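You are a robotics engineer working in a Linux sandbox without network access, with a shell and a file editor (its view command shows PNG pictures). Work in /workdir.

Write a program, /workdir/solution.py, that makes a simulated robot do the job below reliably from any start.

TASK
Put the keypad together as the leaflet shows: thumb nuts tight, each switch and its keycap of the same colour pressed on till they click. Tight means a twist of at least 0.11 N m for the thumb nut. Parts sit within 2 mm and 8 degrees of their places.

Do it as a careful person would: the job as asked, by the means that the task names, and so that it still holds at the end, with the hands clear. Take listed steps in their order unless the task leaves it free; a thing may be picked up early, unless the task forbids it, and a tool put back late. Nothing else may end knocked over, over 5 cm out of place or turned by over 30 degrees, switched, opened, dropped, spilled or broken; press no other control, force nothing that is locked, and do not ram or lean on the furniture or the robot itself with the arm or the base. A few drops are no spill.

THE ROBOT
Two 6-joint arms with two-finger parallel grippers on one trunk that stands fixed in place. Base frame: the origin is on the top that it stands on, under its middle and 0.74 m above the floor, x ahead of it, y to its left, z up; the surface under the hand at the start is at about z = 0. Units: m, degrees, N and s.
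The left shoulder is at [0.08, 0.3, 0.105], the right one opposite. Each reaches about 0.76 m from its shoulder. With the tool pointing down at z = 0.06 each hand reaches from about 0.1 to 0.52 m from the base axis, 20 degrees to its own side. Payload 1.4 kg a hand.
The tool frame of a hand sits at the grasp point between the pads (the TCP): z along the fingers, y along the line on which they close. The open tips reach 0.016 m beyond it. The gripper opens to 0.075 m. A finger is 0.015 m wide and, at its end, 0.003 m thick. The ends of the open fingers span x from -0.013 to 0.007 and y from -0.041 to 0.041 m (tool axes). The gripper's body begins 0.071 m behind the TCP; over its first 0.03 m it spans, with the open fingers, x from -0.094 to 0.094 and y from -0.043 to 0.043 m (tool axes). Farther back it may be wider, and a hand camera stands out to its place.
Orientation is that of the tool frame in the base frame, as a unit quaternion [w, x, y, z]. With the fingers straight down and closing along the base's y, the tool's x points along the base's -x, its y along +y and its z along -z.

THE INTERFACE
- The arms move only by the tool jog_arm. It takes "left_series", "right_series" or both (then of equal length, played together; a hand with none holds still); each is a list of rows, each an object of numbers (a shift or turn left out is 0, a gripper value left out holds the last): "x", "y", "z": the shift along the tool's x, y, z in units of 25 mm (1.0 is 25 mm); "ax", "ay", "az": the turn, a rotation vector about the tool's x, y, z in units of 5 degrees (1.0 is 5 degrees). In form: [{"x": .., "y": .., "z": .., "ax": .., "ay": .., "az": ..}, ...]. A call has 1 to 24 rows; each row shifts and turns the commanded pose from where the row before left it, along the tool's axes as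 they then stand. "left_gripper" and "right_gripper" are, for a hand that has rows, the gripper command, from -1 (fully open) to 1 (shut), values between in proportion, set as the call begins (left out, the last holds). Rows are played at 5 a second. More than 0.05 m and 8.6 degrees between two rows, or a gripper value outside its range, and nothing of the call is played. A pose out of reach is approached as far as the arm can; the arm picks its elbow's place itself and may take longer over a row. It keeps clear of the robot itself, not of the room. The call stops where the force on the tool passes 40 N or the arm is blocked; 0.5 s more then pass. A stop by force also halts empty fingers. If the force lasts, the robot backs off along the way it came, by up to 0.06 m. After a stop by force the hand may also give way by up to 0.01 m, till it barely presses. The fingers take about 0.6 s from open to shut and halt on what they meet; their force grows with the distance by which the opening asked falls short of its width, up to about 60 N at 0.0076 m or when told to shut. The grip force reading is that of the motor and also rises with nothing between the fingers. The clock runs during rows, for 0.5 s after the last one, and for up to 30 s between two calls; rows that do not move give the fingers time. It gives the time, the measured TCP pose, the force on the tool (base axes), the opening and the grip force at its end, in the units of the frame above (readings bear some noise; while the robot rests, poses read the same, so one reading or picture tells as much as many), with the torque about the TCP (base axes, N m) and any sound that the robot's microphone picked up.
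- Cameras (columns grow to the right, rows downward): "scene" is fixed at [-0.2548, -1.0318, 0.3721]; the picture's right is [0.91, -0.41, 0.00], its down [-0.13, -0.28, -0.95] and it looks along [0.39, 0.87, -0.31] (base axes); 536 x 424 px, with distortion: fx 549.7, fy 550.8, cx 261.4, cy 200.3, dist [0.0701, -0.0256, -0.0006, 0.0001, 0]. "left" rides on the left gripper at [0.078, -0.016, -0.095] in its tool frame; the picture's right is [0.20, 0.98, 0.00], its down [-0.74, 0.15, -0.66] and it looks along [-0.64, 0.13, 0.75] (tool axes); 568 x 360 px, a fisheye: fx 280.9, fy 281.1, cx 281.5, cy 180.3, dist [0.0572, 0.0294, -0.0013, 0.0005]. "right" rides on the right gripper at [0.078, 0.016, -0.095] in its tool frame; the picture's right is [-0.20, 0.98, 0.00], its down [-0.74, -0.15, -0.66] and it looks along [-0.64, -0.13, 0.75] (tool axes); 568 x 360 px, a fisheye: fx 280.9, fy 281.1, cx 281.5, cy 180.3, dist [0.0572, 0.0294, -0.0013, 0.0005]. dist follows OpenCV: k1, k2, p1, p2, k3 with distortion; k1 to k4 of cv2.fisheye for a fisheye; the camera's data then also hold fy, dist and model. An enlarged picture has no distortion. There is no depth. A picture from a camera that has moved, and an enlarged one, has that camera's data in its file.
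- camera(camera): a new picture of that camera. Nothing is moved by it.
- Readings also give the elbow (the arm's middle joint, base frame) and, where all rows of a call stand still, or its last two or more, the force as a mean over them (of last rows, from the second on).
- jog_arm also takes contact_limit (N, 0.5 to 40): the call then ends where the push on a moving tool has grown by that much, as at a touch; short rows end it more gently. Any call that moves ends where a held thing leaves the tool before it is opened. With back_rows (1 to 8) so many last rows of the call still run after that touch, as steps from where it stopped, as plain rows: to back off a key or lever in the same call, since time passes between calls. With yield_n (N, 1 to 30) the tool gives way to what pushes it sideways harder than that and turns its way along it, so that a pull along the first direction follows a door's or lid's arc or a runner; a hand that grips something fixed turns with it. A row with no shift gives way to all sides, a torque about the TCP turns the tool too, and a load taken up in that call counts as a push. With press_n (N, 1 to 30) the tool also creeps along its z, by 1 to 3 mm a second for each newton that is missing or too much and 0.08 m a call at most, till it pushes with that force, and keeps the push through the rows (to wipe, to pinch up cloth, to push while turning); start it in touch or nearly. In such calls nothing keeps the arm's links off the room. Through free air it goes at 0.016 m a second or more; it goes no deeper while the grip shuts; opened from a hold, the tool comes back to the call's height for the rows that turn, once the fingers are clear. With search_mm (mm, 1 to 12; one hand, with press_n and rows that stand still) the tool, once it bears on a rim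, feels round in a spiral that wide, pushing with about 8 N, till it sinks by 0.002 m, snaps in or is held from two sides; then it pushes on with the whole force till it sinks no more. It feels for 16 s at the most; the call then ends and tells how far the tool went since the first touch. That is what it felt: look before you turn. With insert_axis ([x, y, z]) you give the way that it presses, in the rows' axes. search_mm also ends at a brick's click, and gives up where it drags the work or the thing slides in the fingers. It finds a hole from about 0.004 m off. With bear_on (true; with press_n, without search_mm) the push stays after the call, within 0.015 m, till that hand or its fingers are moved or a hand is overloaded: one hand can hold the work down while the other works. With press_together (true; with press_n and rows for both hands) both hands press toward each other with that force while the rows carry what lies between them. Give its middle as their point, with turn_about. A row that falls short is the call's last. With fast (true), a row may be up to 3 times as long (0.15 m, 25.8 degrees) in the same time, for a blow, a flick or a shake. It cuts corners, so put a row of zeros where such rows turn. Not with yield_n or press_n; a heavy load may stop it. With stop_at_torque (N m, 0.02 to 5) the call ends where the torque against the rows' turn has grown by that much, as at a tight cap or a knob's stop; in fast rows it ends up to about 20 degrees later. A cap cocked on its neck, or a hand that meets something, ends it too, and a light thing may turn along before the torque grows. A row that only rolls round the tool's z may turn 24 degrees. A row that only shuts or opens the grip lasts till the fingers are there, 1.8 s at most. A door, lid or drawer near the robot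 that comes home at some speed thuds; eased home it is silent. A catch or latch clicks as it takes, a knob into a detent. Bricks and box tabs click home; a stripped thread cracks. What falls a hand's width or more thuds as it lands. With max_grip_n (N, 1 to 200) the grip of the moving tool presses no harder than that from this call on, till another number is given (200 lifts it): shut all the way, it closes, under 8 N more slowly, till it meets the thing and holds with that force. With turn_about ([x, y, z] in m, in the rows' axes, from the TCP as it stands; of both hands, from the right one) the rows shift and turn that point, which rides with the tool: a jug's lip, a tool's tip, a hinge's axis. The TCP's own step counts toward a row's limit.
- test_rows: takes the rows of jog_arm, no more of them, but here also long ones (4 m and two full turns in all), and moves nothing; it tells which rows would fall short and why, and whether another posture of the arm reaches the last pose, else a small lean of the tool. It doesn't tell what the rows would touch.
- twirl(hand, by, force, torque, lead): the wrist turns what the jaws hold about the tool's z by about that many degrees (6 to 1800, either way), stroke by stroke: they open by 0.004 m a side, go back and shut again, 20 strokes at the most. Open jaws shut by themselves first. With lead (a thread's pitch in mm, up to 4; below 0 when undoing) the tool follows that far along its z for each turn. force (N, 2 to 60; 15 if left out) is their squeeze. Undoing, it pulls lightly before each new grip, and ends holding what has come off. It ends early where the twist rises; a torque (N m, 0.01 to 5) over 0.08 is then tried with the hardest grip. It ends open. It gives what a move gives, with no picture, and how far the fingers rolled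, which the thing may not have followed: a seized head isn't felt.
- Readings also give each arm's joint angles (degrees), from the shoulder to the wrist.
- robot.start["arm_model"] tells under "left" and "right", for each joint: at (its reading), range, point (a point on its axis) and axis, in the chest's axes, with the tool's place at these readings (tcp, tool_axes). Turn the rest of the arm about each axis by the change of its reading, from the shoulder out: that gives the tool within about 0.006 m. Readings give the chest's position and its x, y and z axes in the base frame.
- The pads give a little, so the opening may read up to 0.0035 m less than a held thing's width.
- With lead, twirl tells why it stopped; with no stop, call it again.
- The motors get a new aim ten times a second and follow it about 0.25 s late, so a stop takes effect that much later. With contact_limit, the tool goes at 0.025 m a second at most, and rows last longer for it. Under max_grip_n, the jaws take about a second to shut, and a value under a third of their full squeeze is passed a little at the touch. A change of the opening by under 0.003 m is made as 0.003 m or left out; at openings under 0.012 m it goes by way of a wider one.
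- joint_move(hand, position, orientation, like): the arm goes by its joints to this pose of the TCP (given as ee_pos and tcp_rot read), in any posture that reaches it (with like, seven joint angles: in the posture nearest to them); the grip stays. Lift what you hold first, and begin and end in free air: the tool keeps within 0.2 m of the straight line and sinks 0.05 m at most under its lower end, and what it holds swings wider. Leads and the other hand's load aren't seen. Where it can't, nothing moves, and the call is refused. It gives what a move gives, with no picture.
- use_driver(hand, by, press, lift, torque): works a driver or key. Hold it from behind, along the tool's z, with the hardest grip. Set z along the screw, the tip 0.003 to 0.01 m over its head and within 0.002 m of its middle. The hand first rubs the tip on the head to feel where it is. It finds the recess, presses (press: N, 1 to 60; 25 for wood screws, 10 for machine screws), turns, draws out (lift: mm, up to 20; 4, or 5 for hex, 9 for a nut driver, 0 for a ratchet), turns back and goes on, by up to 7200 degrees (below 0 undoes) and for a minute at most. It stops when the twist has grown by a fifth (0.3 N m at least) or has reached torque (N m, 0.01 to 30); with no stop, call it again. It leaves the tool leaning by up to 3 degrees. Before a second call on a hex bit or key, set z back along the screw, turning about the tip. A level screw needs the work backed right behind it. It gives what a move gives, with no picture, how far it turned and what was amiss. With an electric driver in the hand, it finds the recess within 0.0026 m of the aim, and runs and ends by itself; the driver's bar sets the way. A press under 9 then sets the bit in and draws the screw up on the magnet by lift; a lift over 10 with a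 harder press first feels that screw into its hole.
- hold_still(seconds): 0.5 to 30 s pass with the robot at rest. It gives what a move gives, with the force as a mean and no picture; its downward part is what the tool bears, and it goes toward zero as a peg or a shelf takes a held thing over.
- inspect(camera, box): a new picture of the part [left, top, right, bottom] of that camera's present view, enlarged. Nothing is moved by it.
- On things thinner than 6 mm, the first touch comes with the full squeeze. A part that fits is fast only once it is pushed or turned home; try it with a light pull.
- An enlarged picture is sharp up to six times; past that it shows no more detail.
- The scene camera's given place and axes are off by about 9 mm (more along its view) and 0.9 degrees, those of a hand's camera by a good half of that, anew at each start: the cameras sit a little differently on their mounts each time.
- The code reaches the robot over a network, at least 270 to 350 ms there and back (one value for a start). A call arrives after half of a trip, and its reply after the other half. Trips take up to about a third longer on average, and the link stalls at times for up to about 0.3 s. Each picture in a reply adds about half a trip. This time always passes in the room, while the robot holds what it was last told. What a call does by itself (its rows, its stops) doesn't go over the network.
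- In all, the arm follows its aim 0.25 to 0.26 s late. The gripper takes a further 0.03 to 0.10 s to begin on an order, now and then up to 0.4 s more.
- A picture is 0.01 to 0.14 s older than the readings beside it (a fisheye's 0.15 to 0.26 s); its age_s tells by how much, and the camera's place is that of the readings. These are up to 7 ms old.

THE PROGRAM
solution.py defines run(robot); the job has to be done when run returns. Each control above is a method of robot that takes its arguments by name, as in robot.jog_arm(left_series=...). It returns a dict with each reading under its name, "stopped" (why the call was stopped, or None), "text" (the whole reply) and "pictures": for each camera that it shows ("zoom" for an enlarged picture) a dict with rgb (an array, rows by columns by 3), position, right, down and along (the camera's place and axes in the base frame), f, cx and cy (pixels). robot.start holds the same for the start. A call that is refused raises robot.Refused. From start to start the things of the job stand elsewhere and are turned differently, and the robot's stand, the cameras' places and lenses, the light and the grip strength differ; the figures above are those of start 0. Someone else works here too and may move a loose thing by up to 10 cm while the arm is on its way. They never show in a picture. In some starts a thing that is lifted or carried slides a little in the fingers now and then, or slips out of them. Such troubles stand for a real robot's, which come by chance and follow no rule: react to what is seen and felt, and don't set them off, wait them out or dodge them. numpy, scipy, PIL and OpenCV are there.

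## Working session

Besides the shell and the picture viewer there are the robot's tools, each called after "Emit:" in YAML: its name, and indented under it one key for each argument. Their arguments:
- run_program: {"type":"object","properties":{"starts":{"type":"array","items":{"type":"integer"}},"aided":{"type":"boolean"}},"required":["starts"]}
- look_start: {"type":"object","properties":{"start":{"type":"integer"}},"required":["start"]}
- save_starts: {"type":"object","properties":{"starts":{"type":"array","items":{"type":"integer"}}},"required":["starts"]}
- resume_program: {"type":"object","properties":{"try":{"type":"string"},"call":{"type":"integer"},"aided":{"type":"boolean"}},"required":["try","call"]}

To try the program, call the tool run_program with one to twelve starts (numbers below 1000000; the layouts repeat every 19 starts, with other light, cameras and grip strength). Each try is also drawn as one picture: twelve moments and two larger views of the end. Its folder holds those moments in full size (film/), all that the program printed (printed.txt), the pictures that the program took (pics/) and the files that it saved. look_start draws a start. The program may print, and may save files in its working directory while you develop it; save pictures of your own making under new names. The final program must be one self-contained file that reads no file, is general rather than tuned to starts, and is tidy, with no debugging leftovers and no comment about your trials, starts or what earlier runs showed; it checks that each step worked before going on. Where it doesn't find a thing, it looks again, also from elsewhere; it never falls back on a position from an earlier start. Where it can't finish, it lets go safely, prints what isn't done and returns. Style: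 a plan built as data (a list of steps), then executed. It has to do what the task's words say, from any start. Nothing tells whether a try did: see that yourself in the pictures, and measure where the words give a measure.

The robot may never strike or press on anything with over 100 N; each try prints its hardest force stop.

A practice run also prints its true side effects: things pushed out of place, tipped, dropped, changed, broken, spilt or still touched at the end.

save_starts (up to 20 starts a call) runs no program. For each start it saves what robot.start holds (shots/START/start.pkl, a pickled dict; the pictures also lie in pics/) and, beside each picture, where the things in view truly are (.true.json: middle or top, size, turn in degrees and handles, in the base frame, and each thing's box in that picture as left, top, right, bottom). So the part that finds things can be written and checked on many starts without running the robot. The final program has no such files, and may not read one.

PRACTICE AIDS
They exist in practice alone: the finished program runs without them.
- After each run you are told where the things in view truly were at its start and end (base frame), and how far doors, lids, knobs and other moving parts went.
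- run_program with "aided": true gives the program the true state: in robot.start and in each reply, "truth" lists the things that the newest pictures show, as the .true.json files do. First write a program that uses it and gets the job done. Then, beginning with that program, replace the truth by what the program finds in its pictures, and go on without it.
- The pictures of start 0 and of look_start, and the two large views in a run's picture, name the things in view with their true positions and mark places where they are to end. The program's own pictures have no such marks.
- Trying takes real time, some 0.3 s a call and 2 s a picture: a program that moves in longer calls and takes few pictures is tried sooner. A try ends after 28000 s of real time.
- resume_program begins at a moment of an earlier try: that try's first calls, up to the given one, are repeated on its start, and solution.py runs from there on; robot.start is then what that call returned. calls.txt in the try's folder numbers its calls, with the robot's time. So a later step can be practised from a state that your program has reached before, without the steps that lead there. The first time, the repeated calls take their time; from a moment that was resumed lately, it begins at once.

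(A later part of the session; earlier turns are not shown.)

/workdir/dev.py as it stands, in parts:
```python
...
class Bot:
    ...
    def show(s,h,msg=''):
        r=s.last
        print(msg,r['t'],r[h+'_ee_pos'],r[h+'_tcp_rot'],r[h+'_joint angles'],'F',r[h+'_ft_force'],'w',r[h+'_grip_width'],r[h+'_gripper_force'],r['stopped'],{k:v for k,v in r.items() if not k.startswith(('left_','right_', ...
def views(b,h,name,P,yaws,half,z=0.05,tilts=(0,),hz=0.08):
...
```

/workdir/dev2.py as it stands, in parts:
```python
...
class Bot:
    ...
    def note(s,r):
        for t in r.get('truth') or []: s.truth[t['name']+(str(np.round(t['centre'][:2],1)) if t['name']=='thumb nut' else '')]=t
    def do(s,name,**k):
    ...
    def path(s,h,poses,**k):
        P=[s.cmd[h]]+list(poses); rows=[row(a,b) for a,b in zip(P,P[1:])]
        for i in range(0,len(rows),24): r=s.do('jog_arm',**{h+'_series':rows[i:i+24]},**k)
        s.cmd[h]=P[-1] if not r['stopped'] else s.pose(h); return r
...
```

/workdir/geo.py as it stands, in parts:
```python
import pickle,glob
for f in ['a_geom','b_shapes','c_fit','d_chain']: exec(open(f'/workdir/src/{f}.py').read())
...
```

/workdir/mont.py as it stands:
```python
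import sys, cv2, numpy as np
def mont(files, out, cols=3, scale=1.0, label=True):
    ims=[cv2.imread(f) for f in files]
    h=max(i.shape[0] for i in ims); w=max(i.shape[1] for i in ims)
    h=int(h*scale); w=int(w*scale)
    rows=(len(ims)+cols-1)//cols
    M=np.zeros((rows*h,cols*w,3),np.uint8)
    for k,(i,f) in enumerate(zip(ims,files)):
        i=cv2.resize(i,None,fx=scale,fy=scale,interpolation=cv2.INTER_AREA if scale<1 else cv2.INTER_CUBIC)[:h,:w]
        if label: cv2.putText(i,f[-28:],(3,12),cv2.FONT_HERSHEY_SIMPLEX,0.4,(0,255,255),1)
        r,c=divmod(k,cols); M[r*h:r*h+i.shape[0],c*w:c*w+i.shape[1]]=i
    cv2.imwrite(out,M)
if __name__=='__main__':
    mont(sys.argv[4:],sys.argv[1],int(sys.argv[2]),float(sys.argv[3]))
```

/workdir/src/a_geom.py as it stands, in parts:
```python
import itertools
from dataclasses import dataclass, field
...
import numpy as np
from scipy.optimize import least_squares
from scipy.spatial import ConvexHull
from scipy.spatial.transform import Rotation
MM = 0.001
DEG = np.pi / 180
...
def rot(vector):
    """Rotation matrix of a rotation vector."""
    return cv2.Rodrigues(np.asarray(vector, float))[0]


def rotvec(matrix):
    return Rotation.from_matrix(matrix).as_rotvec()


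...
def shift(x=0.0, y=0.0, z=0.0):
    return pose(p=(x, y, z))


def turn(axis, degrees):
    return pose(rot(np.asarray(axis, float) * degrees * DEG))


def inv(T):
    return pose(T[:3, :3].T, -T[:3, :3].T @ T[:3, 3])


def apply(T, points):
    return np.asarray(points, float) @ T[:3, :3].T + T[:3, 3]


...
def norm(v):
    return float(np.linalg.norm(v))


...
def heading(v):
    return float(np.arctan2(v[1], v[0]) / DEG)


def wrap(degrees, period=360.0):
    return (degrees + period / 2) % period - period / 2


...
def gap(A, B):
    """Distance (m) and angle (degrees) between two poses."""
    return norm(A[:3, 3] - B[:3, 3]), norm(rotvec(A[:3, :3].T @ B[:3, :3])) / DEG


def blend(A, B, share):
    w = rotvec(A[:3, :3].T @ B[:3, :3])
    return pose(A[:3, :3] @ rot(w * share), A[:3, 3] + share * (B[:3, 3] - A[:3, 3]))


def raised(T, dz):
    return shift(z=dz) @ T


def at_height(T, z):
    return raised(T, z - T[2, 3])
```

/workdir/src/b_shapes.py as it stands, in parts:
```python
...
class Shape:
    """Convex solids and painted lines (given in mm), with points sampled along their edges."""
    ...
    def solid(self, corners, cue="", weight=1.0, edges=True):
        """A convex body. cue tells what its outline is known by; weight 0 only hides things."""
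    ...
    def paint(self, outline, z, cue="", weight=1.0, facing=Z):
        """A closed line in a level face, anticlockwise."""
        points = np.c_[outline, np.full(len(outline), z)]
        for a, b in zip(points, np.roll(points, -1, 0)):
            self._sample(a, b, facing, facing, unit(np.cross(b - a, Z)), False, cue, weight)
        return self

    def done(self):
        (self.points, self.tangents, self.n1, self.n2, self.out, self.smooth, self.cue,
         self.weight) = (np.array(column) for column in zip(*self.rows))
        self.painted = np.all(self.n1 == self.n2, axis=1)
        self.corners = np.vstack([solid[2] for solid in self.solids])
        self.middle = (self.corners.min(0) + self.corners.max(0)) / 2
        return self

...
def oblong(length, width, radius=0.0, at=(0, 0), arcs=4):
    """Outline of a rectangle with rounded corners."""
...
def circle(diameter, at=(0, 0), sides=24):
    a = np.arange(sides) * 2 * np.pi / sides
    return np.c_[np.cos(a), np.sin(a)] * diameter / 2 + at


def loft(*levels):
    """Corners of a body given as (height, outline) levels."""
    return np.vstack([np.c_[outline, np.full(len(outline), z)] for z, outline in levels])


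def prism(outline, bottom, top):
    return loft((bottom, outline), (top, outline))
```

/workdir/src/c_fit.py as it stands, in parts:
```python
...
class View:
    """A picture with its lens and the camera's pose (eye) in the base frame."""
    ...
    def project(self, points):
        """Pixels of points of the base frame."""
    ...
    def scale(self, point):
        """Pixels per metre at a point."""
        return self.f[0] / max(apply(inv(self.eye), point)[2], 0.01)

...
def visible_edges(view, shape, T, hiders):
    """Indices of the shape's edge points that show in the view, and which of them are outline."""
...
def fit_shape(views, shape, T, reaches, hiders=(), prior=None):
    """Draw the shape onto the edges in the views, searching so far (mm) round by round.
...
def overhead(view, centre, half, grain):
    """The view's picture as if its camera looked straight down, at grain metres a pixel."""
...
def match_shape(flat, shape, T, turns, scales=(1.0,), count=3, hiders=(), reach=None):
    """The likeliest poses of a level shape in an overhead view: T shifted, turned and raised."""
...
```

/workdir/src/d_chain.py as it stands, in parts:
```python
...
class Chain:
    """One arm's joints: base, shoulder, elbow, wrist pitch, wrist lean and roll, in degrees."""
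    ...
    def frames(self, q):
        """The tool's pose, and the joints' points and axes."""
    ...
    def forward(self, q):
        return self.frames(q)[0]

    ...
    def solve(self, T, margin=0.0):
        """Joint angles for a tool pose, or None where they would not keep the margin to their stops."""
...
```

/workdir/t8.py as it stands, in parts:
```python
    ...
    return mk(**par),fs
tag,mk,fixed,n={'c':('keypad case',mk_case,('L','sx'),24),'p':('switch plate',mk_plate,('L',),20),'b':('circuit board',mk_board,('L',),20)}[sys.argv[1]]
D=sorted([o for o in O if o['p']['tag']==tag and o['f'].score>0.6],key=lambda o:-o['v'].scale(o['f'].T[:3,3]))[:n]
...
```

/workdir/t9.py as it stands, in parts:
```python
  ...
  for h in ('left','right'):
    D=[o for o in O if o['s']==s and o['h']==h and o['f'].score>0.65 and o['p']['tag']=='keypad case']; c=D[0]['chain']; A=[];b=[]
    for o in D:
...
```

```bash
cd /workdir; cat > src/b_shapes2.py <<'E'


def joined(placed):
    """One shape made of several, each given with its pose."""
    whole, columns = Shape(0), []
    for shape, T in placed:
        R, p = T[:3, :3], T[:3, 3]
        whole.solids += [(n @ R.T, d + n @ R.T @ p, apply(T, corners), cue) for n, d, corners, cue in shape.solids]
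        columns.append([apply(T, shape.points), *(v @ R.T for v in (shape.tangents, shape.n1, shape.n2, shape.out)),
                        shape.smooth, shape.cue, shape.weight])
    return whole.done([np.concatenate(column) for column in zip(*columns)])


COLOURS = ("red", "orange", "yellow", "green", "blue", "purple")
HOLES = (np.arange(6) - 2.5) * 19.05
STUDS = (-86.0, 86.0)
FINGER = ((16, -3.7, 7.0, 2.8), (2.3, -16.2, 7.0, 5.3), (-11.3, -25.7, 7.1, 7.6), (-45, -40, 7.45, 21.3),
          (-71, -40, 7.5, 30))  # along the tool's z: back edge, front edge and thickness


def case_shape():
    """The white stripe is on the -y side."""
    shape = Shape(1.5).solid(prism(oblong(203.6, 53.4, 6), 0, 9.5), weight=0.5)
    shape.solid(prism(oblong(116, 18), 9.5, 13.3), weight=0.5)
    for x in STUDS:
        shape.solid(prism(circle(16, (x, 0)), 9.5, 16.15), weight=2)
        stud = circle(4.9, (x, 0), 16)
        shape.solid(loft((16.15, stud), (27, stud), (27.6, circle(3.7, (x, 0), 16))), weight=1.5)
    for sign in itertools.product((-1, 1), repeat=2):
        shape.solid(prism(oblong(9.1, 2.7, at=np.multiply(sign, (61.5, 16.65))), 9.5, 14.7), weight=0.5)
        shape.solid(prism(oblong(2.7, 8.6, at=np.multiply(sign, (64.7, 13.7))), 9.5, 14.7), weight=0.5)
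    return shape.paint(oblong(50, 4.8, at=(0, -24.3)), 9.6, "light", 2).done()


def board_shape():
    """The white stripe is on the -y side."""
    shape = Shape(1.2).solid(prism(oblong(126, 30), 0, 1.6))
    for x in HOLES:
        shape.paint(circle(4, (x, 0), 8), 1.6, "dark", 0.7)
        for at in ((x - 3.8, 3.3), (x + 2.5, 5.4)):
            shape.paint(oblong(3, 2.6, at=at), 1.6, "light", 0.7)
    return shape.paint(oblong(50.2, 4.2, at=(0, -12.95)), 1.7, "light", 1.5).done()


def plate_shape():
    shape = Shape(1.5).solid(prism(oblong(194, 34, 4.2), 0, 4), weight=0.7)
    for x in STUDS:
        shape.paint(circle(5.8, (x, 0), 12), 4, "dark", 2)
    for x in HOLES:
        shape.paint(oblong(14.4, 14.4, at=(x, 0)), 4)
    return shape.done()


def nut_shape():
    """The collar is underneath."""
    shape = Shape(0.6).solid(prism(circle(11, sides=32), 0, 3), "tint")
    rim = circle(18, sides=40)
    shape.solid(loft((3, rim), (11.4, rim), (12, circle(16.8, sides=40))), "tint")
    return shape.paint(circle(5.8), 12).paint(circle(5.6), 0, facing=-Z).done()


def switch_shape():
    def square(side, radius=0.85):
        return oblong(side, side, radius)

    shape = Shape(0.6).solid(loft((0, square(12.8)), (1.15, square(14.1)), (4.5, square(14.1))), "dark", 0.4)
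    shape.solid(prism(square(15.6, 0.4), 4.5, 5.7), "tint")
    shape.solid(loft((5.7, square(14.1)), (8, square(13.5)), (11.1, square(11.3))), "tint")
    shape.solid(prism(square(5.35, 0), 11.1, 12.2), "pale")
    for sides in ((4.1, 1.3), (1.3, 4.1)):
        shape.solid(prism(oblong(*sides), 12.2, 16.15), "pale")
    return shape.done()


def keycap_shape():
    body = loft((0, oblong(18, 18, 1.3)), (4.85, oblong(17.75, 17.75, 1.3)), (11.7, oblong(14.15, 14.15, 1.4)))
    shape = Shape(0.6).solid(body, "tint")
    return shape.paint(circle(7.35), 11.7, "pale").paint(circle(4.6)[::-1], 11.7, "pale").done()


@functools.lru_cache(None)
def jaws(opening_mm):
    """The fingers and the gripper's body, in the tool frame."""
    shape = Shape(1.0).solid(prism(oblong(60, 140, at=(-22, 0)), -110, -71), weight=0)
    levels = [(z, np.array([[back, 0], [front, 0], [front + 0.4, thick], [back + 1, thick]]) + (0, opening_mm / 2))
              for z, back, front, thick in FINGER]
    for side, k in itertools.product((1, -1), range(4)):
        shape.solid(loft(*levels[k:k + 2]) * (1, side, 1), "dark", float(k < 3), edges=False)
    return shape.done()
E
python3 - <<'E'
s=open('/workdir/src/b_shapes.py').read()
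s=s.replace("""    def done(self):
        (self.points, self.tangents, self.n1, self.n2, self.out, self.smooth, self.cue,
         self.weight) = (np.array(column) for column in zip(*self.rows))
""","""    def done(self, columns=None):
        (self.points, self.tangents, self.n1, self.n2, self.out, self.smooth, self.cue,
         self.weight) = columns or (np.array(column) for column in zip(*self.rows))
""")
s+=open('/workdir/src/b_shapes2.py').read()
open('/workdir/src/b_shapes.py','w').write(s)
s=open('/workdir/src/a_geom.py').read()
s=s.replace("import itertools","import functools\nimport itertools").replace("from scipy.optimize import least_squares\n","")
open('/workdir/src/a_geom.py','w').write(s)
E
rm src/b_shapes2.py; sed -i 's/^import pickle,glob/import pickle,glob\nfrom scipy.optimize import least_squares/' geo.py
cat > src/e_arm.py <<'E'


# ---------------------------------------------------------------- the arms

class Trouble(Exception):
    """A step went wrong in a way that may be mended by trying again."""


DOWN = np.diag([-1.0, 1, -1])
WIDEST = 0.075
TIP = 0.016

# What the readings miss, as a mean and a spread: the joints' zeros (degrees), the sag of five joints,
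# a turn (degrees) and a shift (mm) of the arm's foot, and a turn and a shift of the hand.
ERROR_MEAN = np.array([0, 0.2, 0.3, -1, 0, 0, 0.15, -0.08, 0.71, 0.83, 1.26, 0, -1.45, 0,
                       0, 0, 0, 0, 0, 0, 0, 0, 0])
ERROR_SPREAD = np.array([0.35, 0.3, 0.3, 3.5, 2.5, 3, 0.03, 0.06, 0.1, 0.1, 0.3, 0.25, 0.2, 0.25,
                         4, 4, 2, 0.2, 0.2, 0.5, 1.5, 0.8, 0.6])


def eye_of(picture):
    axes = np.transpose([picture["right"], picture["down"], picture["along"]])
    return pose(Rotation.from_matrix(axes).as_matrix(), picture["position"])


def row_between(A, B):
    step = inv(A) @ B
    values = np.r_[step[:3, 3] / 0.025, rotvec(step[:3, :3]) / DEG / 5]
    return dict(zip(("x", "y", "z", "ax", "ay", "az"), values.tolist()))


class Link:
    """The robot, and its newest readings."""

    def __init__(self, robot):
        self.robot, self.readings = robot, dict(robot.start)

    def call(self, control, **arguments):
        try:
            reply = getattr(self.robot, control)(**arguments)
        except self.robot.Refused as refusal:
            raise Trouble(f"{control} was refused: {refusal}") from None
        self.readings.update(reply)
        return reply


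class Arm:
    """One arm. Its poses are corrected for what the readings miss, unless they are called read."""

    def __init__(self, link, name):
        start = link.robot.start
        self.link, self.name, self.side = link, name, 1 if name == "left" else -1
        self.chain = Chain(start["arm_model"][name], np.array(start["chest position"]))
        self.lens = {key: value for key, value in start["pictures"][name].items() if key != "rgb"}
        self.stated_mount = self.mount = inv(self.read) @ eye_of(self.lens)
        self.errors, self._at_start = ERROR_MEAN.copy(), 0.0
        self._at_start = self.leverage(self.chain.at)[:3, :14]
        self.part = self.grip = None

    # ---- readings

    @property
    def read(self):
        w, x, y, z = self.link.readings[self.name + "_tcp_rot"]
        return pose(Rotation.from_quat([x, y, z, w]).as_matrix(), self.link.readings[self.name + "_ee_pos"])

    @property
    def q(self):
        return np.array(self.link.readings[self.name + "_joint angles"])[JOINTS]

    @property
    def opening(self):
        return self.link.readings[self.name + "_grip_width"]

    @property
    def pose(self):
        return self.corrected(self.read, self.q)

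    def leverage(self, q):
        """How each of the errors shifts and turns the tool at these joint angles."""
        T, points, axes = self.chain.frames(q)
        p, R, same, none = T[:3, 3], T[:3, :3], np.eye(3), np.zeros((3, 3))
        joints = np.vstack([np.cross(axes, p - points).T, axes.T]) * DEG
        load = 10 * (np.cross(apply(T, (-0.03, 0, -0.09)) - points, -Z) * axes).sum(1)
        columns = np.hstack([joints, (joints * load)[:, 1:],
                             np.vstack([np.cross(same, p - self.chain.foot).T, same]) * DEG,
                             np.vstack([same, none]) * MM, np.vstack([none, R]) * DEG, np.vstack([R, none]) * MM])
        columns[:3, :14] -= self._at_start
        return columns

    def corrected(self, read, q):
        error = self.leverage(q) @ self.errors
        return pose(rot(error[3:]) @ read[:3, :3], read[:3, 3] + error[:3])

    def to_read(self, T, q):
        """What the readings are when the tool is at T, with the joints near q."""
        error = self.leverage(q) @ self.errors
        return pose(rot(-error[3:]) @ T[:3, :3], T[:3, 3] - error[:3])

    def joints(self, T, margin=3.0):
        """Joint angles that bring the tool to T, or None."""
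        q = self.chain.solve(T, margin - 12)
        for last in (margin - 3, margin):
            q = q if q is None else self.chain.solve(self.to_read(T, q), last)
        return q

    # ---- motion

    def play(self, rows, **options):
        """Play rows; tells why they were stopped, if they were."""
        for first in range(0, len(rows), 24):
            reply = self.link.call("jog_arm", **{self.name + "_series": rows[first:first + 24]}, **options)
            if reply["stopped"]:
                return reply["stopped"]
        return None

    def move(self, T, step=0.02, rest=0, **options):
        """Go straight toward a pose, by as much as the readings say is missing."""
        start, q = self.read, self.joints(T, -3)
        if q is None:
            raise Trouble("a pose is out of reach")
        goal = self.to_read(T, q)
        distance, degrees = gap(start, goal)
        count = int(max(distance / step, degrees / 6)) + 1
        poses = [blend(start, goal, k / count) for k in range(count + 1)]
        return self.play([row_between(*pair) for pair in zip(poses, poses[1:])] + [{"z": 0}] * rest, **options)

    def settle(self, T, within=0.5 * MM, tries=4, **options):
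        """Go to a pose and mend what the joints' friction leaves over."""
        for _ in range(tries):
            stopped = self.move(T, **options)
            distance, degrees = gap(self.pose, T)
            if stopped or distance < within and degrees < within / MM:
                return stopped
        return None

    def follow(self, postures):
        """Go by the joints through these postures."""
        poses, step = [self.chain.forward(self.q)], 0.03 if self.part else 0.045
        for a, b in zip([self.q] + postures, postures):
            for count in itertools.count(int(np.abs(b - a).max() / 12) + 1):
                leg = [self.chain.forward(a + (b - a) * k / count) for k in range(count + 1)]
                if np.all(np.max([gap(*pair) for pair in zip(leg, leg[1:])], 0) < (step, 8.4)):
                    break
            poses += leg[1:]
        stopped = self.play([row_between(*pair) for pair in zip(poses, poses[1:])])
        if stopped:
            raise Trouble(f"the {self.name} arm was stopped: {stopped}")

    def open(self, width):
        self.play([{"z": 0}], **{self.name + "_gripper": 1 - 2 * min(width / WIDEST, 1)})

    def shut(self, force):
        self.play([{"z": 0}] * 2, max_grip_n=force, **{self.name + "_gripper": 1})

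    # ---- the hand's camera

    def camera(self, T=None):
        return View(self.lens, (self.pose if T is None else T) @ self.mount)

    def look(self, points=None, margin=0.0):
        """A picture: the whole view, or the part of it that shows these points with a margin (m)."""
        if points is None:
            picture = self.link.call("camera", camera=self.name)["pictures"][self.name]
        else:
            camera, points = self.camera(), np.atleast_2d(points)
            size = 2 * camera.c.round() + 1
            pixels = camera.project(points).clip(0, size)
            half = np.ptp(pixels, axis=0).max() / 2 + margin * camera.scale(points.mean(0))
            half = int(np.clip(half, 47, 172))
            middle = ((pixels.min(0) + pixels.max(0)) / 2).clip(half, self.size - half).astype(int)
            box = [*(middle - half).tolist(), *(middle + half).tolist()]
            picture = self.link.call("inspect", camera=self.name, box=box)["pictures"]["zoom"]
        read = eye_of(picture) @ inv(self.stated_mount)
        view = View(picture, self.corrected(read, self.q) @ self.mount)
        view.arm, view.read, view.q, view.tool = self, read, self.q, view.eye @ inv(self.mount)
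        view.hiders = [(jaws(round(self.opening / MM)), view.tool)]
        return view

    def find_mount(self):
        """Find where the camera truly sits, from the outlines of the fingers."""
        self.open(0.07)
        views = [self.look(apply(self.pose, (0, y, 0.006)), 0.024) for y in (-0.035, 0.035)]
        for view in views:
            view.eye = self.stated_mount
        shape, prior = jaws(round(self.opening / MM, 1)), (np.eye(4), (0.008,) * 3, (0.4,) * 3)
        fits = [fit_shape(views, shape, shift(d * MM, y * MM, d * MM), (5, 3, 1.5, 0.8, 0.4), prior=prior)
                for y in (-5, 0, 5) for d in (-6, 0, 6)]
        best = max(fits, key=lambda fit: fit.score)
        if best.score > 0.35:
            self.mount = inv(best.T) @ self.stated_mount
        return best.score > 0.35


class Calibration:
    """Learns both arms' errors from things that are seen more than once, lie level or at a known height."""

    def __init__(self, arms):
        self.arms, self.sightings, self.places = arms, [], {}

    def add(self, view, fit, middle, key, level=False, height=None):
        """A fit of the thing known as key, whose middle and height are given in its own frame."""
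        to_tool = inv(view.tool)
        point, R = apply(fit.T, middle), to_tool[:3, :3]
        self.places.setdefault(key, point)
        spread = R @ (4 * fit.cov[:3, :3] + np.eye(3) * (0.8 * MM) ** 2) @ R.T
        tilt = np.sqrt(2 * np.trace(fit.cov[3:5, 3:5]) + (0.3 * DEG) ** 2) if level else np.inf
        self.sightings.append((view.arm, view.read, view.arm.leverage(view.q), key, apply(to_tool, point),
                               R @ fit.T[:3, 2], np.linalg.inv(np.linalg.cholesky(spread)), tilt,
                               None if height is None else height + middle[2]))
        for _ in range(2):
            self._adjust()

    def _adjust(self):
        count = len(ERROR_MEAN)
        spot = {key: 2 * count + 3 * k for k, key in enumerate(self.places)}
        H = np.diag(np.r_[np.tile(ERROR_SPREAD ** -2, 2), np.ones(3 * len(spot))])
        g = np.zeros(len(H))
        g[:2 * count] = np.concatenate([(ERROR_MEAN - arm.errors) / ERROR_SPREAD ** 2 for arm in self.arms])
        for arm, read, leverage, key, point, up, whiten, tilt, height in self.sightings:
            error = leverage @ arm.errors
            R = rot(error[3:]) @ read[:3, :3]
            lever, up, whiten = R @ point, R @ up, whiten @ R.T
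            place, moves = read[:3, 3] + error[:3] + lever, leverage[:3] + np.cross(leverage[3:].T, lever).T
            J, miss = np.zeros((6, count + 3)), np.zeros(6)
            J[:3], miss[:3] = whiten @ np.c_[moves, -np.eye(3)], whiten @ (self.places[key] - place)
            J[3:5, :count], miss[3:5] = np.cross(leverage[3:].T, up).T[:2] / tilt, -up[:2] / tilt
            if height is not None:
                J[5, :count], miss[5] = moves[2] / MM, (height - place[2]) / MM
            trust = 1 / (1 + np.repeat([norm(miss[:3]), norm(miss[3:5]), miss[5]], (3, 2, 1)) ** 2 / 9)
            index = np.r_[self.arms.index(arm) * count + np.arange(count), spot[key] + np.arange(3)]
            H[np.ix_(index, index)] += J.T @ (J * trust[:, None])
            g[index] += J.T @ (trust * miss)
        step = np.linalg.solve(H, g)
        for k, arm in enumerate(self.arms):
            arm.errors += step[k * count:(k + 1) * count]
        for key, first in spot.items():
            self.places[key] = self.places[key] + step[first:first + 3]
E
python3 - <<'E'
s=open('/workdir/src/e_arm.py').read()
s=s.replace("""        self.stated_mount = self.mount""","""        self.size = np.array(start["pictures"][name]["rgb"].shape[1::-1])
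        self.stated_mount = self.mount""").replace("""            size = 2 * camera.c.round() + 1
            pixels = camera.project(points).clip(0, size)""","""            pixels = camera.project(points).clip(0, self.size)""").replace("47, 172","47, self.size[1] // 2")
open('/workdir/src/e_arm.py','w').write(s)
E
cat > lib.py <<'E'
"""dev: all of src + debugging helpers"""
import pickle,glob,os,sys,time
for _f in sorted(glob.glob('/workdir/src/*.py')): exec(compile(open(_f).read(),_f,'exec'))
np.set_printoptions(precision=2,suppress=True,linewidth=200)
def draw(view,shape,T,hiders=(),im=None,col=(0,255,255),s=1):
    if im is None:
        im=view.rgb[:,:,::-1].copy(); im=cv2.resize(np.uint8(255*(im/255.)**0.7),None,fx=s,fy=s,interpolation=cv2.INTER_CUBIC)
    i,o=visible_edges(view,shape,T,hiders)
    for u in view.project(apply(T,shape.points[i])):
        u=(u+0.5)*s-0.5; cv2.circle(im,(int(round(u[0]*16)),int(round(u[1]*16))),8,col,-1,cv2.LINE_AA,4)
    return im
def grid(ims,cols,out,scale=1):
    h=max(i.shape[0] for i in ims); w=max(i.shape[1] for i in ims); rows=(len(ims)+cols-1)//cols
    M=np.zeros((rows*h,cols*w,3),np.uint8)
    for k,i in enumerate(ims):
        r,c=divmod(k,cols); M[r*h:r*h+i.shape[0],c*w:c*w+i.shape[1]]=i
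    if scale!=1: M=cv2.resize(M,None,fx=scale,fy=scale,interpolation=cv2.INTER_AREA)
    cv2.imwrite(out,M)
def crop(im,u,half,s=1):
    u=np.int32(np.array(u)*s); h=int(half*s); p=cv2.copyMakeBorder(im,h,h,h,h,cv2.BORDER_CONSTANT)
    u=np.clip(u,0,np.array(im.shape[1::-1])); return p[u[1]:u[1]+2*h,u[0]:u[0]+2*h]
def load(run):
    L=pickle.load(open(run+'/log.pkl','rb'))
    for p in L[1]: p['rgb']=cv2.imdecode(p['rgb'],1)
    return L
def tpose(t): return pose(rot(Z*t['yaw']*DEG),[*t['centre'][:2],t['foot_top_z'][0]])
def six(T): return np.r_[T[:3,3]*1e3,rotvec(T[:3,:3])/DEG].round(2)
E
python3 -c "import lib; print(len(lib.case_shape().points))"
```

```text
2200
```

```bash
cd /workdir; cat > exp.py <<'E'
from lib import *
import lib
SH={'case':case_shape(),'board':board_shape(),'plate':plate_shape(),'nut':nut_shape(),'switch':switch_shape(),'keycap':keycap_shape()}
HUE=dict(red=0,orange=24,yellow=48,green=135,blue=222,purple=278,brass=38)
class DevLink(Link):
    def __init__(s,robot): super().__init__(robot); s.n=0; s.truth={}; s.note(robot.start); s.verbose=False
    def note(s,r):
        for t in r.get('truth') or []:
            k=t['name']
            if k=='thumb nut':
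                near=[n for n in s.truth if n.startswith('nut') and norm(np.subtract(s.truth[n]['centre'],t['centre']))<0.03]
                k=near[0] if near else 'nut%d'%len([n for n in s.truth if n.startswith('nut')])
            s.truth[k]=t
    def call(s,control,**k):
        r=super().call(control,**k); s.n+=1; s.note(r)
        extra=[l for l in r['text'].split('\n') if not l.startswith(('t:','left_','right_','chest','left joints','right joints','truth')) and 'its own' not in l]
        if extra or r['stopped']: print('   [%d %s]'%(s.n,control),r['stopped'],extra)
        return r
    def __getstate__(s): return {k:v for k,v in s.__dict__.items() if k!='robot'}
class S:
    def __init__(s,robot):
        s.link=DevLink(robot); s.L,s.R=s.arms=[Arm(s.link,n) for n in('left','right')]; s.cal=Calibration(s.arms); s.k=0; s.rel={}
    def save(s,name):
        pickle.dump(s,open(name+'.pkl','wb')); print('CHECKPOINT',name,'call',s.link.n)
    @staticmethod
    def load(robot,path):
        s=pickle.load(open(path,'rb')); s.link.robot=robot; return s
    def cyl(s,a,az,r,z,roll=0): return pose(rot(Z*a.side*(az+roll)*DEG)@DOWN,[0.06+r*np.cos(az*DEG),a.side*(0.3+r*np.sin(az*DEG)),z])
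    def go(s,a,T): a.follow([a.joints(T)])
    def dbg(s,view,items,tag):
        im=None; os.makedirs('dbg',exist_ok=True)
        for sh,T,hid in items: im=draw(view,sh,T,hid,im)
        if im is None: im=np.uint8(255*(view.rgb[:,:,::-1]/255.)**0.7)
        s.k+=1; cv2.imwrite(f'dbg/{s.link.n:03d}_{tag}.jpg',im,[1,92])
    def cue(s,v,colour):
        hsv=cv2.cvtColor(cv2.GaussianBlur(v.rgb,(0,0),1).astype(np.float32)/255,cv2.COLOR_RGB2HSV); hue=HUE[colour]
        v.cues['tint']=np.float32((np.abs(wrap(hsv[...,0]-hue))<22)&(hsv[...,1]>(0.55 if 20<hue<60 else 0.42)))
    def find(s,a,kind,T,key=None,reach=0.04,height=None,tag=''):
        sh=SH[kind]; big=kind in('case','board','plate'); v=a.look(apply(T,sh.corners),reach*0.6)
        fl=overhead(v,apply(T,sh.middle),0.16 if big else 0.045,0.00125 if big else 0.0003)
        c=match_shape(fl,sh,T,range(-9,10,3),(0.9,0.95,1,1.05,1.1),3,v.hiders,reach)
        f=max((fit_shape([v],sh,X_,(4,3,2,1,0.5) if big else (1.5,1,0.6,0.3),v.hiders,None if big else (X_,(.02,)*3,(3,3,20))) for _,X_ in c),key=lambda f:f.score)
        s.dbg(v,[(sh,f.T,v.hiders)],tag or kind); local=inv(v.tool)@f.T
        if key: s.cal.add(v,f,sh.middle,key,True,height)
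        T=a.corrected(v.read,v.q)@local; print(' find',kind,round(f.score,2),six(T),a.errors[3:6]); return T
    def track(s,a,sh,T,hiders=(),points=None,margin=0.006,reaches=(2.5,1.5,0.8,0.4),tag='',colour=None,v=None,prior=None):
        v=v or a.look(apply(T,sh.corners) if points is None else points,margin)
        if colour: s.cue(v,colour)
        hid=v.hiders+list(hiders); f=fit_shape([v],sh,T,reaches,hid,prior); s.dbg(v,[(sh,f.T,hid)],tag); f.view=v
        return f
    def show(s,a,msg=''):
        r=s.link.readings; n=a.name
        print(' ',msg,'pose',(a.pose[:3,3]*1e3).round(1),'F',r[n+'_ft_force'],'T',r[n+'_torque'],'w',r[n+'_grip_width'],r[n+'_gripper_force'])
    def truth(s,*names):
        for n in names:
            t=s.link.truth[n]; print('  TRUTH',n,t['centre'],t['yaw'],t['tilt'],t['foot_top_z'],{k:v for k,v in t.items() if k not in('name','centre','yaw','tilt','foot_top_z','size','box')})
def grasp(x,tip_z,yaw):
    """tool pose in the part's frame"""
    return shift(x*MM,0,tip_z*MM+TIP)@turn(Z,yaw)@pose(DOWN)@shift(-1.5*MM)
def choose(a,P,Q,gs):
    def slack(g):
        qs=[a.joints(T@g) for T in (P,raised(P,0.04),Q,raised(Q,0.03))]
        return -1e3 if any(q is None for q in qs) else -max(abs(q[5]) for q in qs)
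    g=max(gs,key=slack); assert slack(g)>-1e3; return g
def pick(s,a,kind,P,Q,gs,width,key,height=None,colour=None,force=40):
    sh=SH[kind]; g=choose(a,P,Q,gs); a.open(0.075)
    s.go(a,raised(P@g,0.045)); P=s.find(a,kind,P,key,height=height)
    a.settle(raised(P@g,0.02),1*MM); a.open(width+0.012)
    f=s.track(a,sh,P,tag='pre',colour=colour); P=f.T; print(' pre',round(f.score,2),six(P))
    a.move(raised(P@g,0.006)); a.settle(P@g); s.show(a,'down'); print('  err',six(inv(P@g)@a.pose))
    a.shut(force); s.show(a,'shut'); a.move(raised(a.pose,0.025)); s.show(a,'up')
    f=s.track(a,sh,a.pose@inv(g),tag='held',colour=colour); a.grip=inv(f.view.tool)@f.T; a.part=kind
    print(' held',round(f.score,2),six(g@a.grip)); return g
def align(s,a,kind,ref,C,site,lifts,colour=None,within=0.35,tries=5,points=None):
    sh=SH[kind]
    for lift in lifts:
        for k in range(tries):
            a.settle(raised(C@site,lift)@inv(a.grip),tries=3,within=0.4*MM)
            H=a.pose@a.grip
            f=s.track(a,ref,C,[(sh,H)],tag='ref',points=None if points is None else apply(C,points)); C=f.T
            g=s.track(a,sh,H,tag='held',colour=colour,v=f.view if kind in('board','plate') else None,reaches=(1.5,0.8,0.4)); a.grip=inv(g.view.tool)@g.T
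            e=six(inv(C@site)@f.view.tool@a.grip); print(' align',lift,round(f.score,2),round(g.score,2),e,'C',six(C))
            if lift>0.01 or norm(e[:2])<within and norm(e[3:])<(0.5 if kind in('board','plate') else 1.5): break
    return C
def descend(s,a,T,heights):
    for h in heights:
        a.move(raised(T,h*MM)); print('  h',h,'err',six(inv(T@a.grip)@a.pose@a.grip),'F',s.link.readings[a.name+'_ft_force'])
E
cat > solution.py <<'E'
import sys; sys.path.insert(0,'/workdir')
from exp import *
def run(robot):
    s=S(robot); L,R=s.arms; tr=s.link.truth
    for a in s.arms: s.go(a,s.cyl(a,0,0.24,0.14)); print(a.find_mount(),six(a.stated_mount@inv(a.mount))); a.open(0.075)
    C=tpose(tr['keypad case']); B=raised(tpose(tr['circuit board']),0.003); P=tpose(tr['switch plate'])
    for a in s.arms:
        s.go(a,s.cyl(a,-25,0.27,0.14,-90)); C=s.find(a,'case',C,'case',height=0)
        s.go(a,s.cyl(a,0,0.24,0.14))
    site=shift(z=13.3*MM)
    g=pick(s,L,'board',B,C@site,[grasp(x,-1.2,y) for x in(-14,14) for y in (0,180)],0.03,'board')
    s.truth('circuit board'); s.save('c1')
    L.move(at_height(L.pose,0.075)); s.go(L,raised(C@site,0.03)@inv(L.grip))
    C=align(s,L,'board',SH['case'],C,site,(0.025,0.004)); s.save('c2')
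    descend(s,L,C@site@inv(L.grip),(2,1,0,-1,-2))
    f=s.track(L,SH['case'],C,[(SH['board'],L.pose@L.grip)],tag='ref'); g=s.track(L,SH['board'],L.pose@L.grip,tag='held',v=f.view); print(six(inv(f.T)@g.T))
    L.move(C@site@inv(L.grip)); L.open(0.04); L.move(raised(L.pose,0.03)); L.open(0.075); L.part=None
    f=s.track(L,SH['case'],C,[(SH['board'],C@site)],tag='ref'); g=s.track(L,SH['board'],f.T@site,tag='after',v=f.view); print('board in case',six(inv(f.T)@g.T),g.score); s.truth('circuit board','keypad case')
    C=f.T; s.rel['board']=inv(f.T)@g.T
    s.go(L,s.cyl(L,0,0.24,0.14)); s.C=C; s.save('c3')
    site=shift(z=16.15*MM); ref=joined([(SH['case'],np.eye(4)),(SH['board'],s.rel['board'])])
    if abs(wrap(heading(P[:3,0])-heading(C[:3,0])))>90: P=P@turn(Z,180)
    g=pick(s,R,'plate',P,C@site,[grasp(0,-1.5,y) for y in (0,180)],0.034,'plate',height=0.014)
    R.move(at_height(R.pose,0.075)); s.go(R,raised(C@site,0.035)@inv(R.grip))
    C=align(s,R,'plate',ref,C,site,(0.03,0.0155,0.0155)); s.C=C; s.save('c4')
    descend(s,R,C@site@inv(R.grip),(14,12.5,11,9,6,3,0,-1.5))
    f=s.track(R,ref,C,[(SH['plate'],R.pose@R.grip)],tag='ref'); g=s.track(R,SH['plate'],R.pose@R.grip,tag='held',v=f.view); print(six(inv(f.T)@g.T))
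    R.open(0.044); R.move(raised(R.pose,0.03)); R.open(0.075); R.part=None
    f=s.track(R,ref,C,[(SH['plate'],C@site)],tag='ref'); g=s.track(R,SH['plate'],f.T@site,tag='after',v=f.view); print('plate in case',six(inv(f.T)@g.T),g.score); s.truth('switch plate','keypad case')
    s.C=f.T; s.rel['plate']=inv(f.T)@g.T; s.go(R,s.cyl(R,0,0.24,0.14)); s.save('c5')
E
```

```text
(no output)
```

Emit:
run_program:
  starts: [2]
  aided: true

```text
start 2: the program ran to its end; ended at 138 s after 107 calls; force stops 1, the hardest at 43 N; side effects: none; picture: runs/010_start2/film.png
truly, at the start (base frame, m): keypad case middle [0.3, 0.07, 0.015], turned -90.0 degrees; circuit board middle [0.397, 0.344, 0.013], turned -95.0 degrees; switch plate middle [0.347, -0.177, 0.016], turned -92.0 degrees; thumb nut middle [0.249, 0.201, 0.006], turned -30.0 degrees; thumb nut middle [0.364, -0.013, 0.006], turned -152.0 degrees; orange switch middle [0.449, 0.172, 0.008], turned -173.0 degrees; yellow switch middle [0.159, 0.279, 0.006], turned -13.0 degrees; green switch middle [0.39, 0.436, 0.014], turned -4.0 degrees; blue switch middle [0.29, 0.214, 0.008], turned -134.0 degrees; purple switch middle [0.107, 0.112, 0.008], turned -5.0 degrees; red keycap middle [0.432, -0.024, 0.006], turned 157.0 degrees; orange keycap middle [0.338, -0.312, 0.006], turned 57.0 degrees; yellow keycap middle [0.244, 0.037, 0.006], turned -173.0 degrees; green keycap middle [0.202, -0.254, 0.012], turned -58.0 degrees; blue keycap middle [0.132, -0.122, 0.01], turned 120.0 degrees; purple keycap middle [0.166, -0.017, 0.006], turned 84.0 degrees
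truly, at the end (base frame, m): keypad case middle [0.3, 0.07, 0.015], turned -90.0 degrees; circuit board middle [0.343, 0.078, 0.006], turned -83.0 degrees; switch plate middle [0.283, 0.071, 0.021], turned -99.0 degrees; thumb nut middle [0.249, 0.201, 0.006], turned -30.0 degrees; thumb nut middle [0.364, -0.013, 0.006], turned -152.0 degrees; orange switch middle [0.449, 0.172, 0.008], turned -173.0 degrees; yellow switch middle [0.159, 0.279, 0.006], turned -13.0 degrees; green switch middle [0.39, 0.436, 0.014], turned -4.0 degrees; blue switch middle [0.29, 0.214, 0.008], turned -134.0 degrees; purple switch middle [0.107, 0.112, 0.008], turned -5.0 degrees; red keycap middle [0.432, -0.024, 0.006], turned 157.0 degrees; orange keycap middle [0.338, -0.312, 0.006], turned 57.0 degrees; yellow keycap middle [0.244, 0.037, 0.006], turned -173.0 degrees; green keycap middle [0.202, -0.254, 0.012], turned -58.0 degrees; blue keycap middle [0.132, -0.122, 0.01], turned 120.0 degrees; purple keycap middle [0.166, -0.017, 0.006], turned 84.0 degrees
o far: 1, the hardest at 43 N']
   [82 jog_arm] None ['stops so far: 1, the hardest at 43 N']
   [83 jog_arm] None ['stops so far: 1, the hardest at 43 N']
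   [84 jog_arm] None ['stops so far: 1, the hardest at 43 N']
 align 0.03 0.44 0.83 [ 0.52  3.86  8.24 -5.58 -2.8  -0.15] C [305.92  70.46  10.17  11.38 -11.8  -90.22]
   [86 jog_arm] None ['stops so far: 1, the hardest at 43 N']
   [87 jog_arm] None ['stops so far: 1, the hardest at 43 N']
   [88 jog_arm] None ['stops so far: 1, the hardest at 43 N']
 align 0.0155 0.25 0.82 [-2.8   2.27 -5.21 -8.15 -1.81  0.11] C [303.68  69.55  31.19  19.63 -16.76 -89.32]
   [90 jog_arm] None ['stops so far: 1, the hardest at 43 N']
   [91 jog_arm] None ['stops so far: 1, the hardest at 43 N']
   [92 jog_arm] None ['stops so far: 1, the hardest at 43 N']
 align 0.0155 0.2 0.75 [ -3.56  -3.28 -22.8  -15.22   2.06  -0.12] C [295.1   66.45  67.53  30.56 -30.42 -87.64]
CHECKPOINT c4 call 93
   [94 jog_arm] None ['stops so far: 1, the hardest at 43 N']
  h 14 err [-1.7   8.19 10.6  -0.11 -0.16  0.25] F [0.6, 4.3, 1.0]
   [95 jog_arm] None ['stops so far: 1, the hardest at 43 N']
  h 12.5 err [ 0.36  7.03  9.54 -0.1  -0.16 -0.26] F [0.5, 1.9, -0.2]
   [96 jog_arm] None ['stops so far: 1, the hardest at 43 N']
  h 11 err [-0.2   6.88  8.71 -0.07  0.05  0.1 ] F [0.6, 2.1, 0.1]
   [97 jog_arm] None ['stops so far: 1, the hardest at 43 N']
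  h 9 err [ 0.41  6.37  7.55 -0.04  0.12 -0.18] F [0.8, 1.8, -0.2]
   [98 jog_arm] None ['stops so far: 1, the hardest at 43 N']
  h 6 err [ 1.04  4.32  4.53 -0.04 -0.03 -0.13] F [-0.6, -6.3, -1.6]
   [99 jog_arm] None ['stops so far: 1, the hardest at 43 N']
  h 3 err [-1.56  2.24  4.26  0.41  0.26 -0.03] F [-0.4, -6.0, -1.9]
   [100 jog_arm] None ['stops so far: 1, the hardest at 43 N']
  h 0 err [ 0.72 -0.16 -0.45  0.04 -0.1  -0.1 ] F [-1.1, -4.7, -2.9]
   [101 jog_arm] None ['stops so far: 1, the hardest at 43 N']
  h -1.5 err [-0.47 -1.13 -0.13  0.04  0.1   0.  ] F [-0.3, -0.8, -1.8]
[ 1.25 -1.55 14.84  4.82  1.58  0.23]
   [103 jog_arm] None ['stops so far: 1, the hardest at 43 N']
   [104 jog_arm] None ['stops so far: 1, the hardest at 43 N']
   [105 jog_arm] None ['stops so far: 1, the hardest at 43 N']
plate in case [-0.02  0.51 16.56  9.89 -0.69  0.85] 0.186413673652157
  TRUTH switch plate [0.283, 0.071, 0.021] -99.0 33 [0.0, 0.042] {}
  TRUTH keypad case [0.3, 0.07, 0.015] -90.0 0 [0.0, 0.03] {}
   [107 jog_arm] None ['stops so far: 1, the hardest at 43 N']
CHECKPOINT c5 call 107
```

```bash
cd /workdir; cat runs/010_start2/printed.txt; ls runs/010_start2 runs/010_start2/dbg
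```

```text
True [-6.29  2.4  -6.5  -0.05 -0.12 -0.49]
True [  2.13  -1.89 -10.12   0.02  -0.04   0.18]
 find case 0.85 [302.08  73.22  -0.43  -0.1   -0.28 -90.24] [0.02 0.27 0.05]
 find case 0.8 [300.23  69.49  -0.05   0.12  -0.09 -90.64] [ 2.98 -0.95 -0.24]
 find board 0.91 [396.98 344.25  13.86   0.2    0.11 -96.19] [-0.08  0.2  -1.06]
 pre 0.9 [397.65 344.32  14.55   0.32  -0.09 -96.03]
  down pose [395.4 328.   28.7] F [-1.1, 0.5, -0.1] T [0.01, -0.01, 0.02] w 0.042 0.0
  err [-0.95 -0.48  0.58  0.19  0.1   0.13]
  shut pose [395.5 327.5  28.9] F [-1.7, 0.0, 0.0] T [0.01, 0.01, -0.01] w 0.029 37.0
  up pose [395.  327.9  50.7] F [-0.5, -0.5, -2.0] T [0.02, -0.02, -0.01] w 0.029 36.3
 held 0.9 [ 2.18 -0.13  0.48  0.35 -0.09  0.08]
  TRUTH circuit board [0.397, 0.342, 0.035] -95.0 0 [0.032, 0.037] {}
CHECKPOINT c1 call 30
 align 0.025 0.53 0.64 [ 2.71 -1.98 30.63  5.8   3.06  0.91] C [301.64  68.14  -7.23  -4.64   0.34 -91.31]
 align 0.004 0.73 0.52 [ 1.44  0.54  5.29 -7.   -1.15 -0.38] C [303.09  68.14  -5.07  -2.48  -2.01 -90.72]
 align 0.004 0.74 0.53 [ 3.66 -0.23  4.22 -3.83 -1.26  0.43] C [304.31  69.22  -3.72  -1.23  -1.65 -90.88]
 align 0.004 0.7 0.52 [ 6.42  0.03  5.14 -0.63 -2.57  0.55] C [305.21  69.23  -5.71  -1.46  -2.2  -90.99]
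 align 0.004 0.7 0.5 [ 6.64  0.55  7.14 -2.65 -1.5   0.3 ] C [305.4   69.17  -8.17  -2.35  -2.61 -91.01]
 align 0.004 0.56 0.44 [ 4.7   1.95  7.34 -9.45  0.26  0.41] C [305.33  68.94  -9.33   0.62  -5.55 -90.98]
CHECKPOINT c2 call 56
  h 2 err [ 4.28  2.6   6.28  0.8  -0.83 -1.19] F [-12.2, -9.5, 25.8]
  h 1 err [ 3.81  2.43  5.9   0.63 -0.67 -1.08] F [-15.7, -8.8, 29.2]
  h 0 err [ 3.58  2.4   5.51  0.63 -0.67 -1.08] F [-14.7, -12.1, 33.0]
   [60 jog_arm] stopped in row 1 (left hand): the force on the tool passed its limit at 43 N (the readings are from after the stop); the commanded pose is now the measured one ['stops so far: 1, the hardest at 43 N', 'stopped in row 1 (left hand): the force on the tool passed its limit at 43 N (the readings are from after the stop); the commanded pose is now the measured one']
  h -1 err [13.54  3.47 12.27  0.61 -3.02 -1.73] F [-2.2, 0.6, 3.1]
   [61 jog_arm] None ['stops so far: 1, the hardest at 43 N']
  h -2 err [12.69  3.58 11.52  1.12 -2.42 -1.2 ] F [-4.3, -0.5, 11.8]
[10.36  3.08 24.52 -5.14  0.38  0.05]
   [63 jog_arm] None ['stops so far: 1, the hardest at 43 N']
   [64 jog_arm] None ['stops so far: 1, the hardest at 43 N']
   [65 jog_arm] None ['stops so far: 1, the hardest at 43 N']
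   [66 jog_arm] None ['stops so far: 1, the hardest at 43 N']
board in case [ -0.39   0.82  17.1  -10.52   1.46   0.15] 0.18296580152455605
  TRUTH circuit board [0.343, 0.078, 0.006] -83.0 13 [-0.002, 0.014] {}
  TRUTH keypad case [0.3, 0.07, 0.015] -90.0 0 [0.0, 0.03] {}
   [68 jog_arm] None ['stops so far: 1, the hardest at 43 N']
CHECKPOINT c3 call 68
   [69 jog_arm] None ['stops so far: 1, the hardest at 43 N']
   [70 jog_arm] None ['stops so far: 1, the hardest at 43 N']
 find plate 0.89 [ 346.47 -175.85   12.72   -0.11    0.28  -92.54] [ 3.14 -0.48 -0.62]
   [72 jog_arm] None ['stops so far: 1, the hardest at 43 N']
   [73 jog_arm] None ['stops so far: 1, the hardest at 43 N']
 pre 0.85 [ 346.44 -175.84   13.07   -0.46    0.46  -92.6 ]
   [75 jog_arm] None ['stops so far: 1, the hardest at 43 N']
   [76 jog_arm] None ['stops so far: 1, the hardest at 43 N']
  down pose [ 347.  -174.3   27.7] F [0.1, 0.4, 0.9] T [0.0, -0.01, 0.0] w 0.046 0.1
  err [-0.03 -0.3  -0.14  0.08  0.13 -0.06]
   [77 jog_arm] None ['stops so far: 1, the hardest at 43 N']
  shut pose [ 345.7 -174.5   26.1] F [-0.4, 0.8, -0.1] T [-0.03, -0.04, -0.01] w 0.0335 36.0
   [78 jog_arm] None ['stops so far: 1, the hardest at 43 N']
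  up pose [ 345.7 -175.8   47.1] F [0.1, 0.5, -0.5] T [0.01, -0.01, 0.0] w 0.0335 36.3
 held 0.81 [ 1.57  0.03  1.87 -0.21  0.23 -0.03]
   [80 jog_arm] None ['stops so far: 1, the hardest at 43 N']
   [81 jog_arm] None ['stops so far: 1, the hardest at 43 N']
   [82 jog_arm] None ['stops so far: 1, the hardest at 43 N']
   [83 jog_arm] None ['stops so far: 1, the hardest at 43 N']
   [84 jog_arm] None ['stops so far: 1, the hardest at 43 N']
 align 0.03 0.44 0.83 [ 0.52  3.86  8.24 -5.58 -2.8  -0.15] C [305.92  70.46  10.17  11.38 -11.8  -90.22]
   [86 jog_arm] None ['stops so far: 1, the hardest at 43 N']
   [87 jog_arm] None ['stops so far: 1, the hardest at 43 N']
   [88 jog_arm] None ['stops so far: 1, the hardest at 43 N']
 align 0.0155 0.25 0.82 [-2.8   2.27 -5.21 -8.15 -1.81  0.11] C [303.68  69.55  31.19  19.63 -16.76 -89.32]
   [90 jog_arm] None ['stops so far: 1, the hardest at 43 N']
   [91 jog_arm] None ['stops so far: 1, the hardest at 43 N']
   [92 jog_arm] None ['stops so far: 1, the hardest at 43 N']
 align 0.0155 0.2 0.75 [ -3.56  -3.28 -22.8  -15.22   2.06  -0.12] C [295.1   66.45  67.53  30.56 -30.42 -87.64]
CHECKPOINT c4 call 93
   [94 jog_arm] None ['stops so far: 1, the hardest at 43 N']
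  h 14 err [-1.7   8.19 10.6  -0.11 -0.16  0.25] F [0.6, 4.3, 1.0]
   [95 jog_arm] None ['stops so far: 1, the hardest at 43 N']
  h 12.5 err [ 0.36  7.03  9.54 -0.1  -0.16 -0.26] F [0.5, 1.9, -0.2]
   [96 jog_arm] None ['stops so far: 1, the hardest at 43 N']
  h 11 err [-0.2   6.88  8.71 -0.07  0.05  0.1 ] F [0.6, 2.1, 0.1]
   [97 jog_arm] None ['stops so far: 1, the hardest at 43 N']
  h 9 err [ 0.41  6.37  7.55 -0.04  0.12 -0.18] F [0.8, 1.8, -0.2]
   [98 jog_arm] None ['stops so far: 1, the hardest at 43 N']
  h 6 err [ 1.04  4.32  4.53 -0.04 -0.03 -0.13] F [-0.6, -6.3, -1.6]
   [99 jog_arm] None ['stops so far: 1, the hardest at 43 N']
  h 3 err [-1.56  2.24  4.26  0.41  0.26 -0.03] F [-0.4, -6.0, -1.9]
   [100 jog_arm] None ['stops so far: 1, the hardest at 43 N']
  h 0 err [ 0.72 -0.16 -0.45  0.04 -0.1  -0.1 ] F [-1.1, -4.7, -2.9]
   [101 jog_arm] None ['stops so far: 1, the hardest at 43 N']
  h -1.5 err [-0.47 -1.13 -0.13  0.04  0.1   0.  ] F [-0.3, -0.8, -1.8]
[ 1.25 -1.55 14.84  4.82  1.58  0.23]
   [103 jog_arm] None ['stops so far: 1, the hardest at 43 N']
   [104 jog_arm] None ['stops so far: 1, the hardest at 43 N']
   [105 jog_arm] None ['stops so far: 1, the hardest at 43 N']
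plate in case [-0.02  0.51 16.56  9.89 -0.69  0.85] 0.186413673652157
  TRUTH switch plate [0.283, 0.071, 0.021] -99.0 33 [0.0, 0.042] {}
  TRUTH keypad case [0.3, 0.07, 0.015] -90.0 0 [0.0, 0.03] {}
   [107 jog_arm] None ['stops so far: 1, the hardest at 43 N']
CHECKPOINT c5 call 107
runs/010_start2:
c1.pkl
c2.pkl
c3.pkl
c4.pkl
c5.pkl
calls.txt
dbg
film
film.png
pics
printed.txt
solution.py

runs/010_start2/dbg:
012_case.jpg
015_case.jpg
019_board.jpg
022_pre.jpg
030_held.jpg
036_held.jpg
036_ref.jpg
040_held.jpg
040_ref.jpg
044_held.jpg
044_ref.jpg
048_held.jpg
048_ref.jpg
052_held.jpg
052_ref.jpg
056_held.jpg
056_ref.jpg
062_held.jpg
062_ref.jpg
067_after.jpg
067_ref.jpg
071_plate.jpg
074_pre.jpg
079_held.jpg
085_held.jpg
085_ref.jpg
089_held.jpg
089_ref.jpg
093_held.jpg
093_ref.jpg
102_held.jpg
102_ref.jpg
106_after.jpg
106_ref.jpg
```

```bash
cd /workdir/runs/010_start2/dbg; python3 /workdir/mont.py /workdir/v/a.png 3 0.8 030_held.jpg 036_ref.jpg 036_held.jpg 040_ref.jpg 040_held.jpg 079_held.jpg
```

```text
(no output)
```

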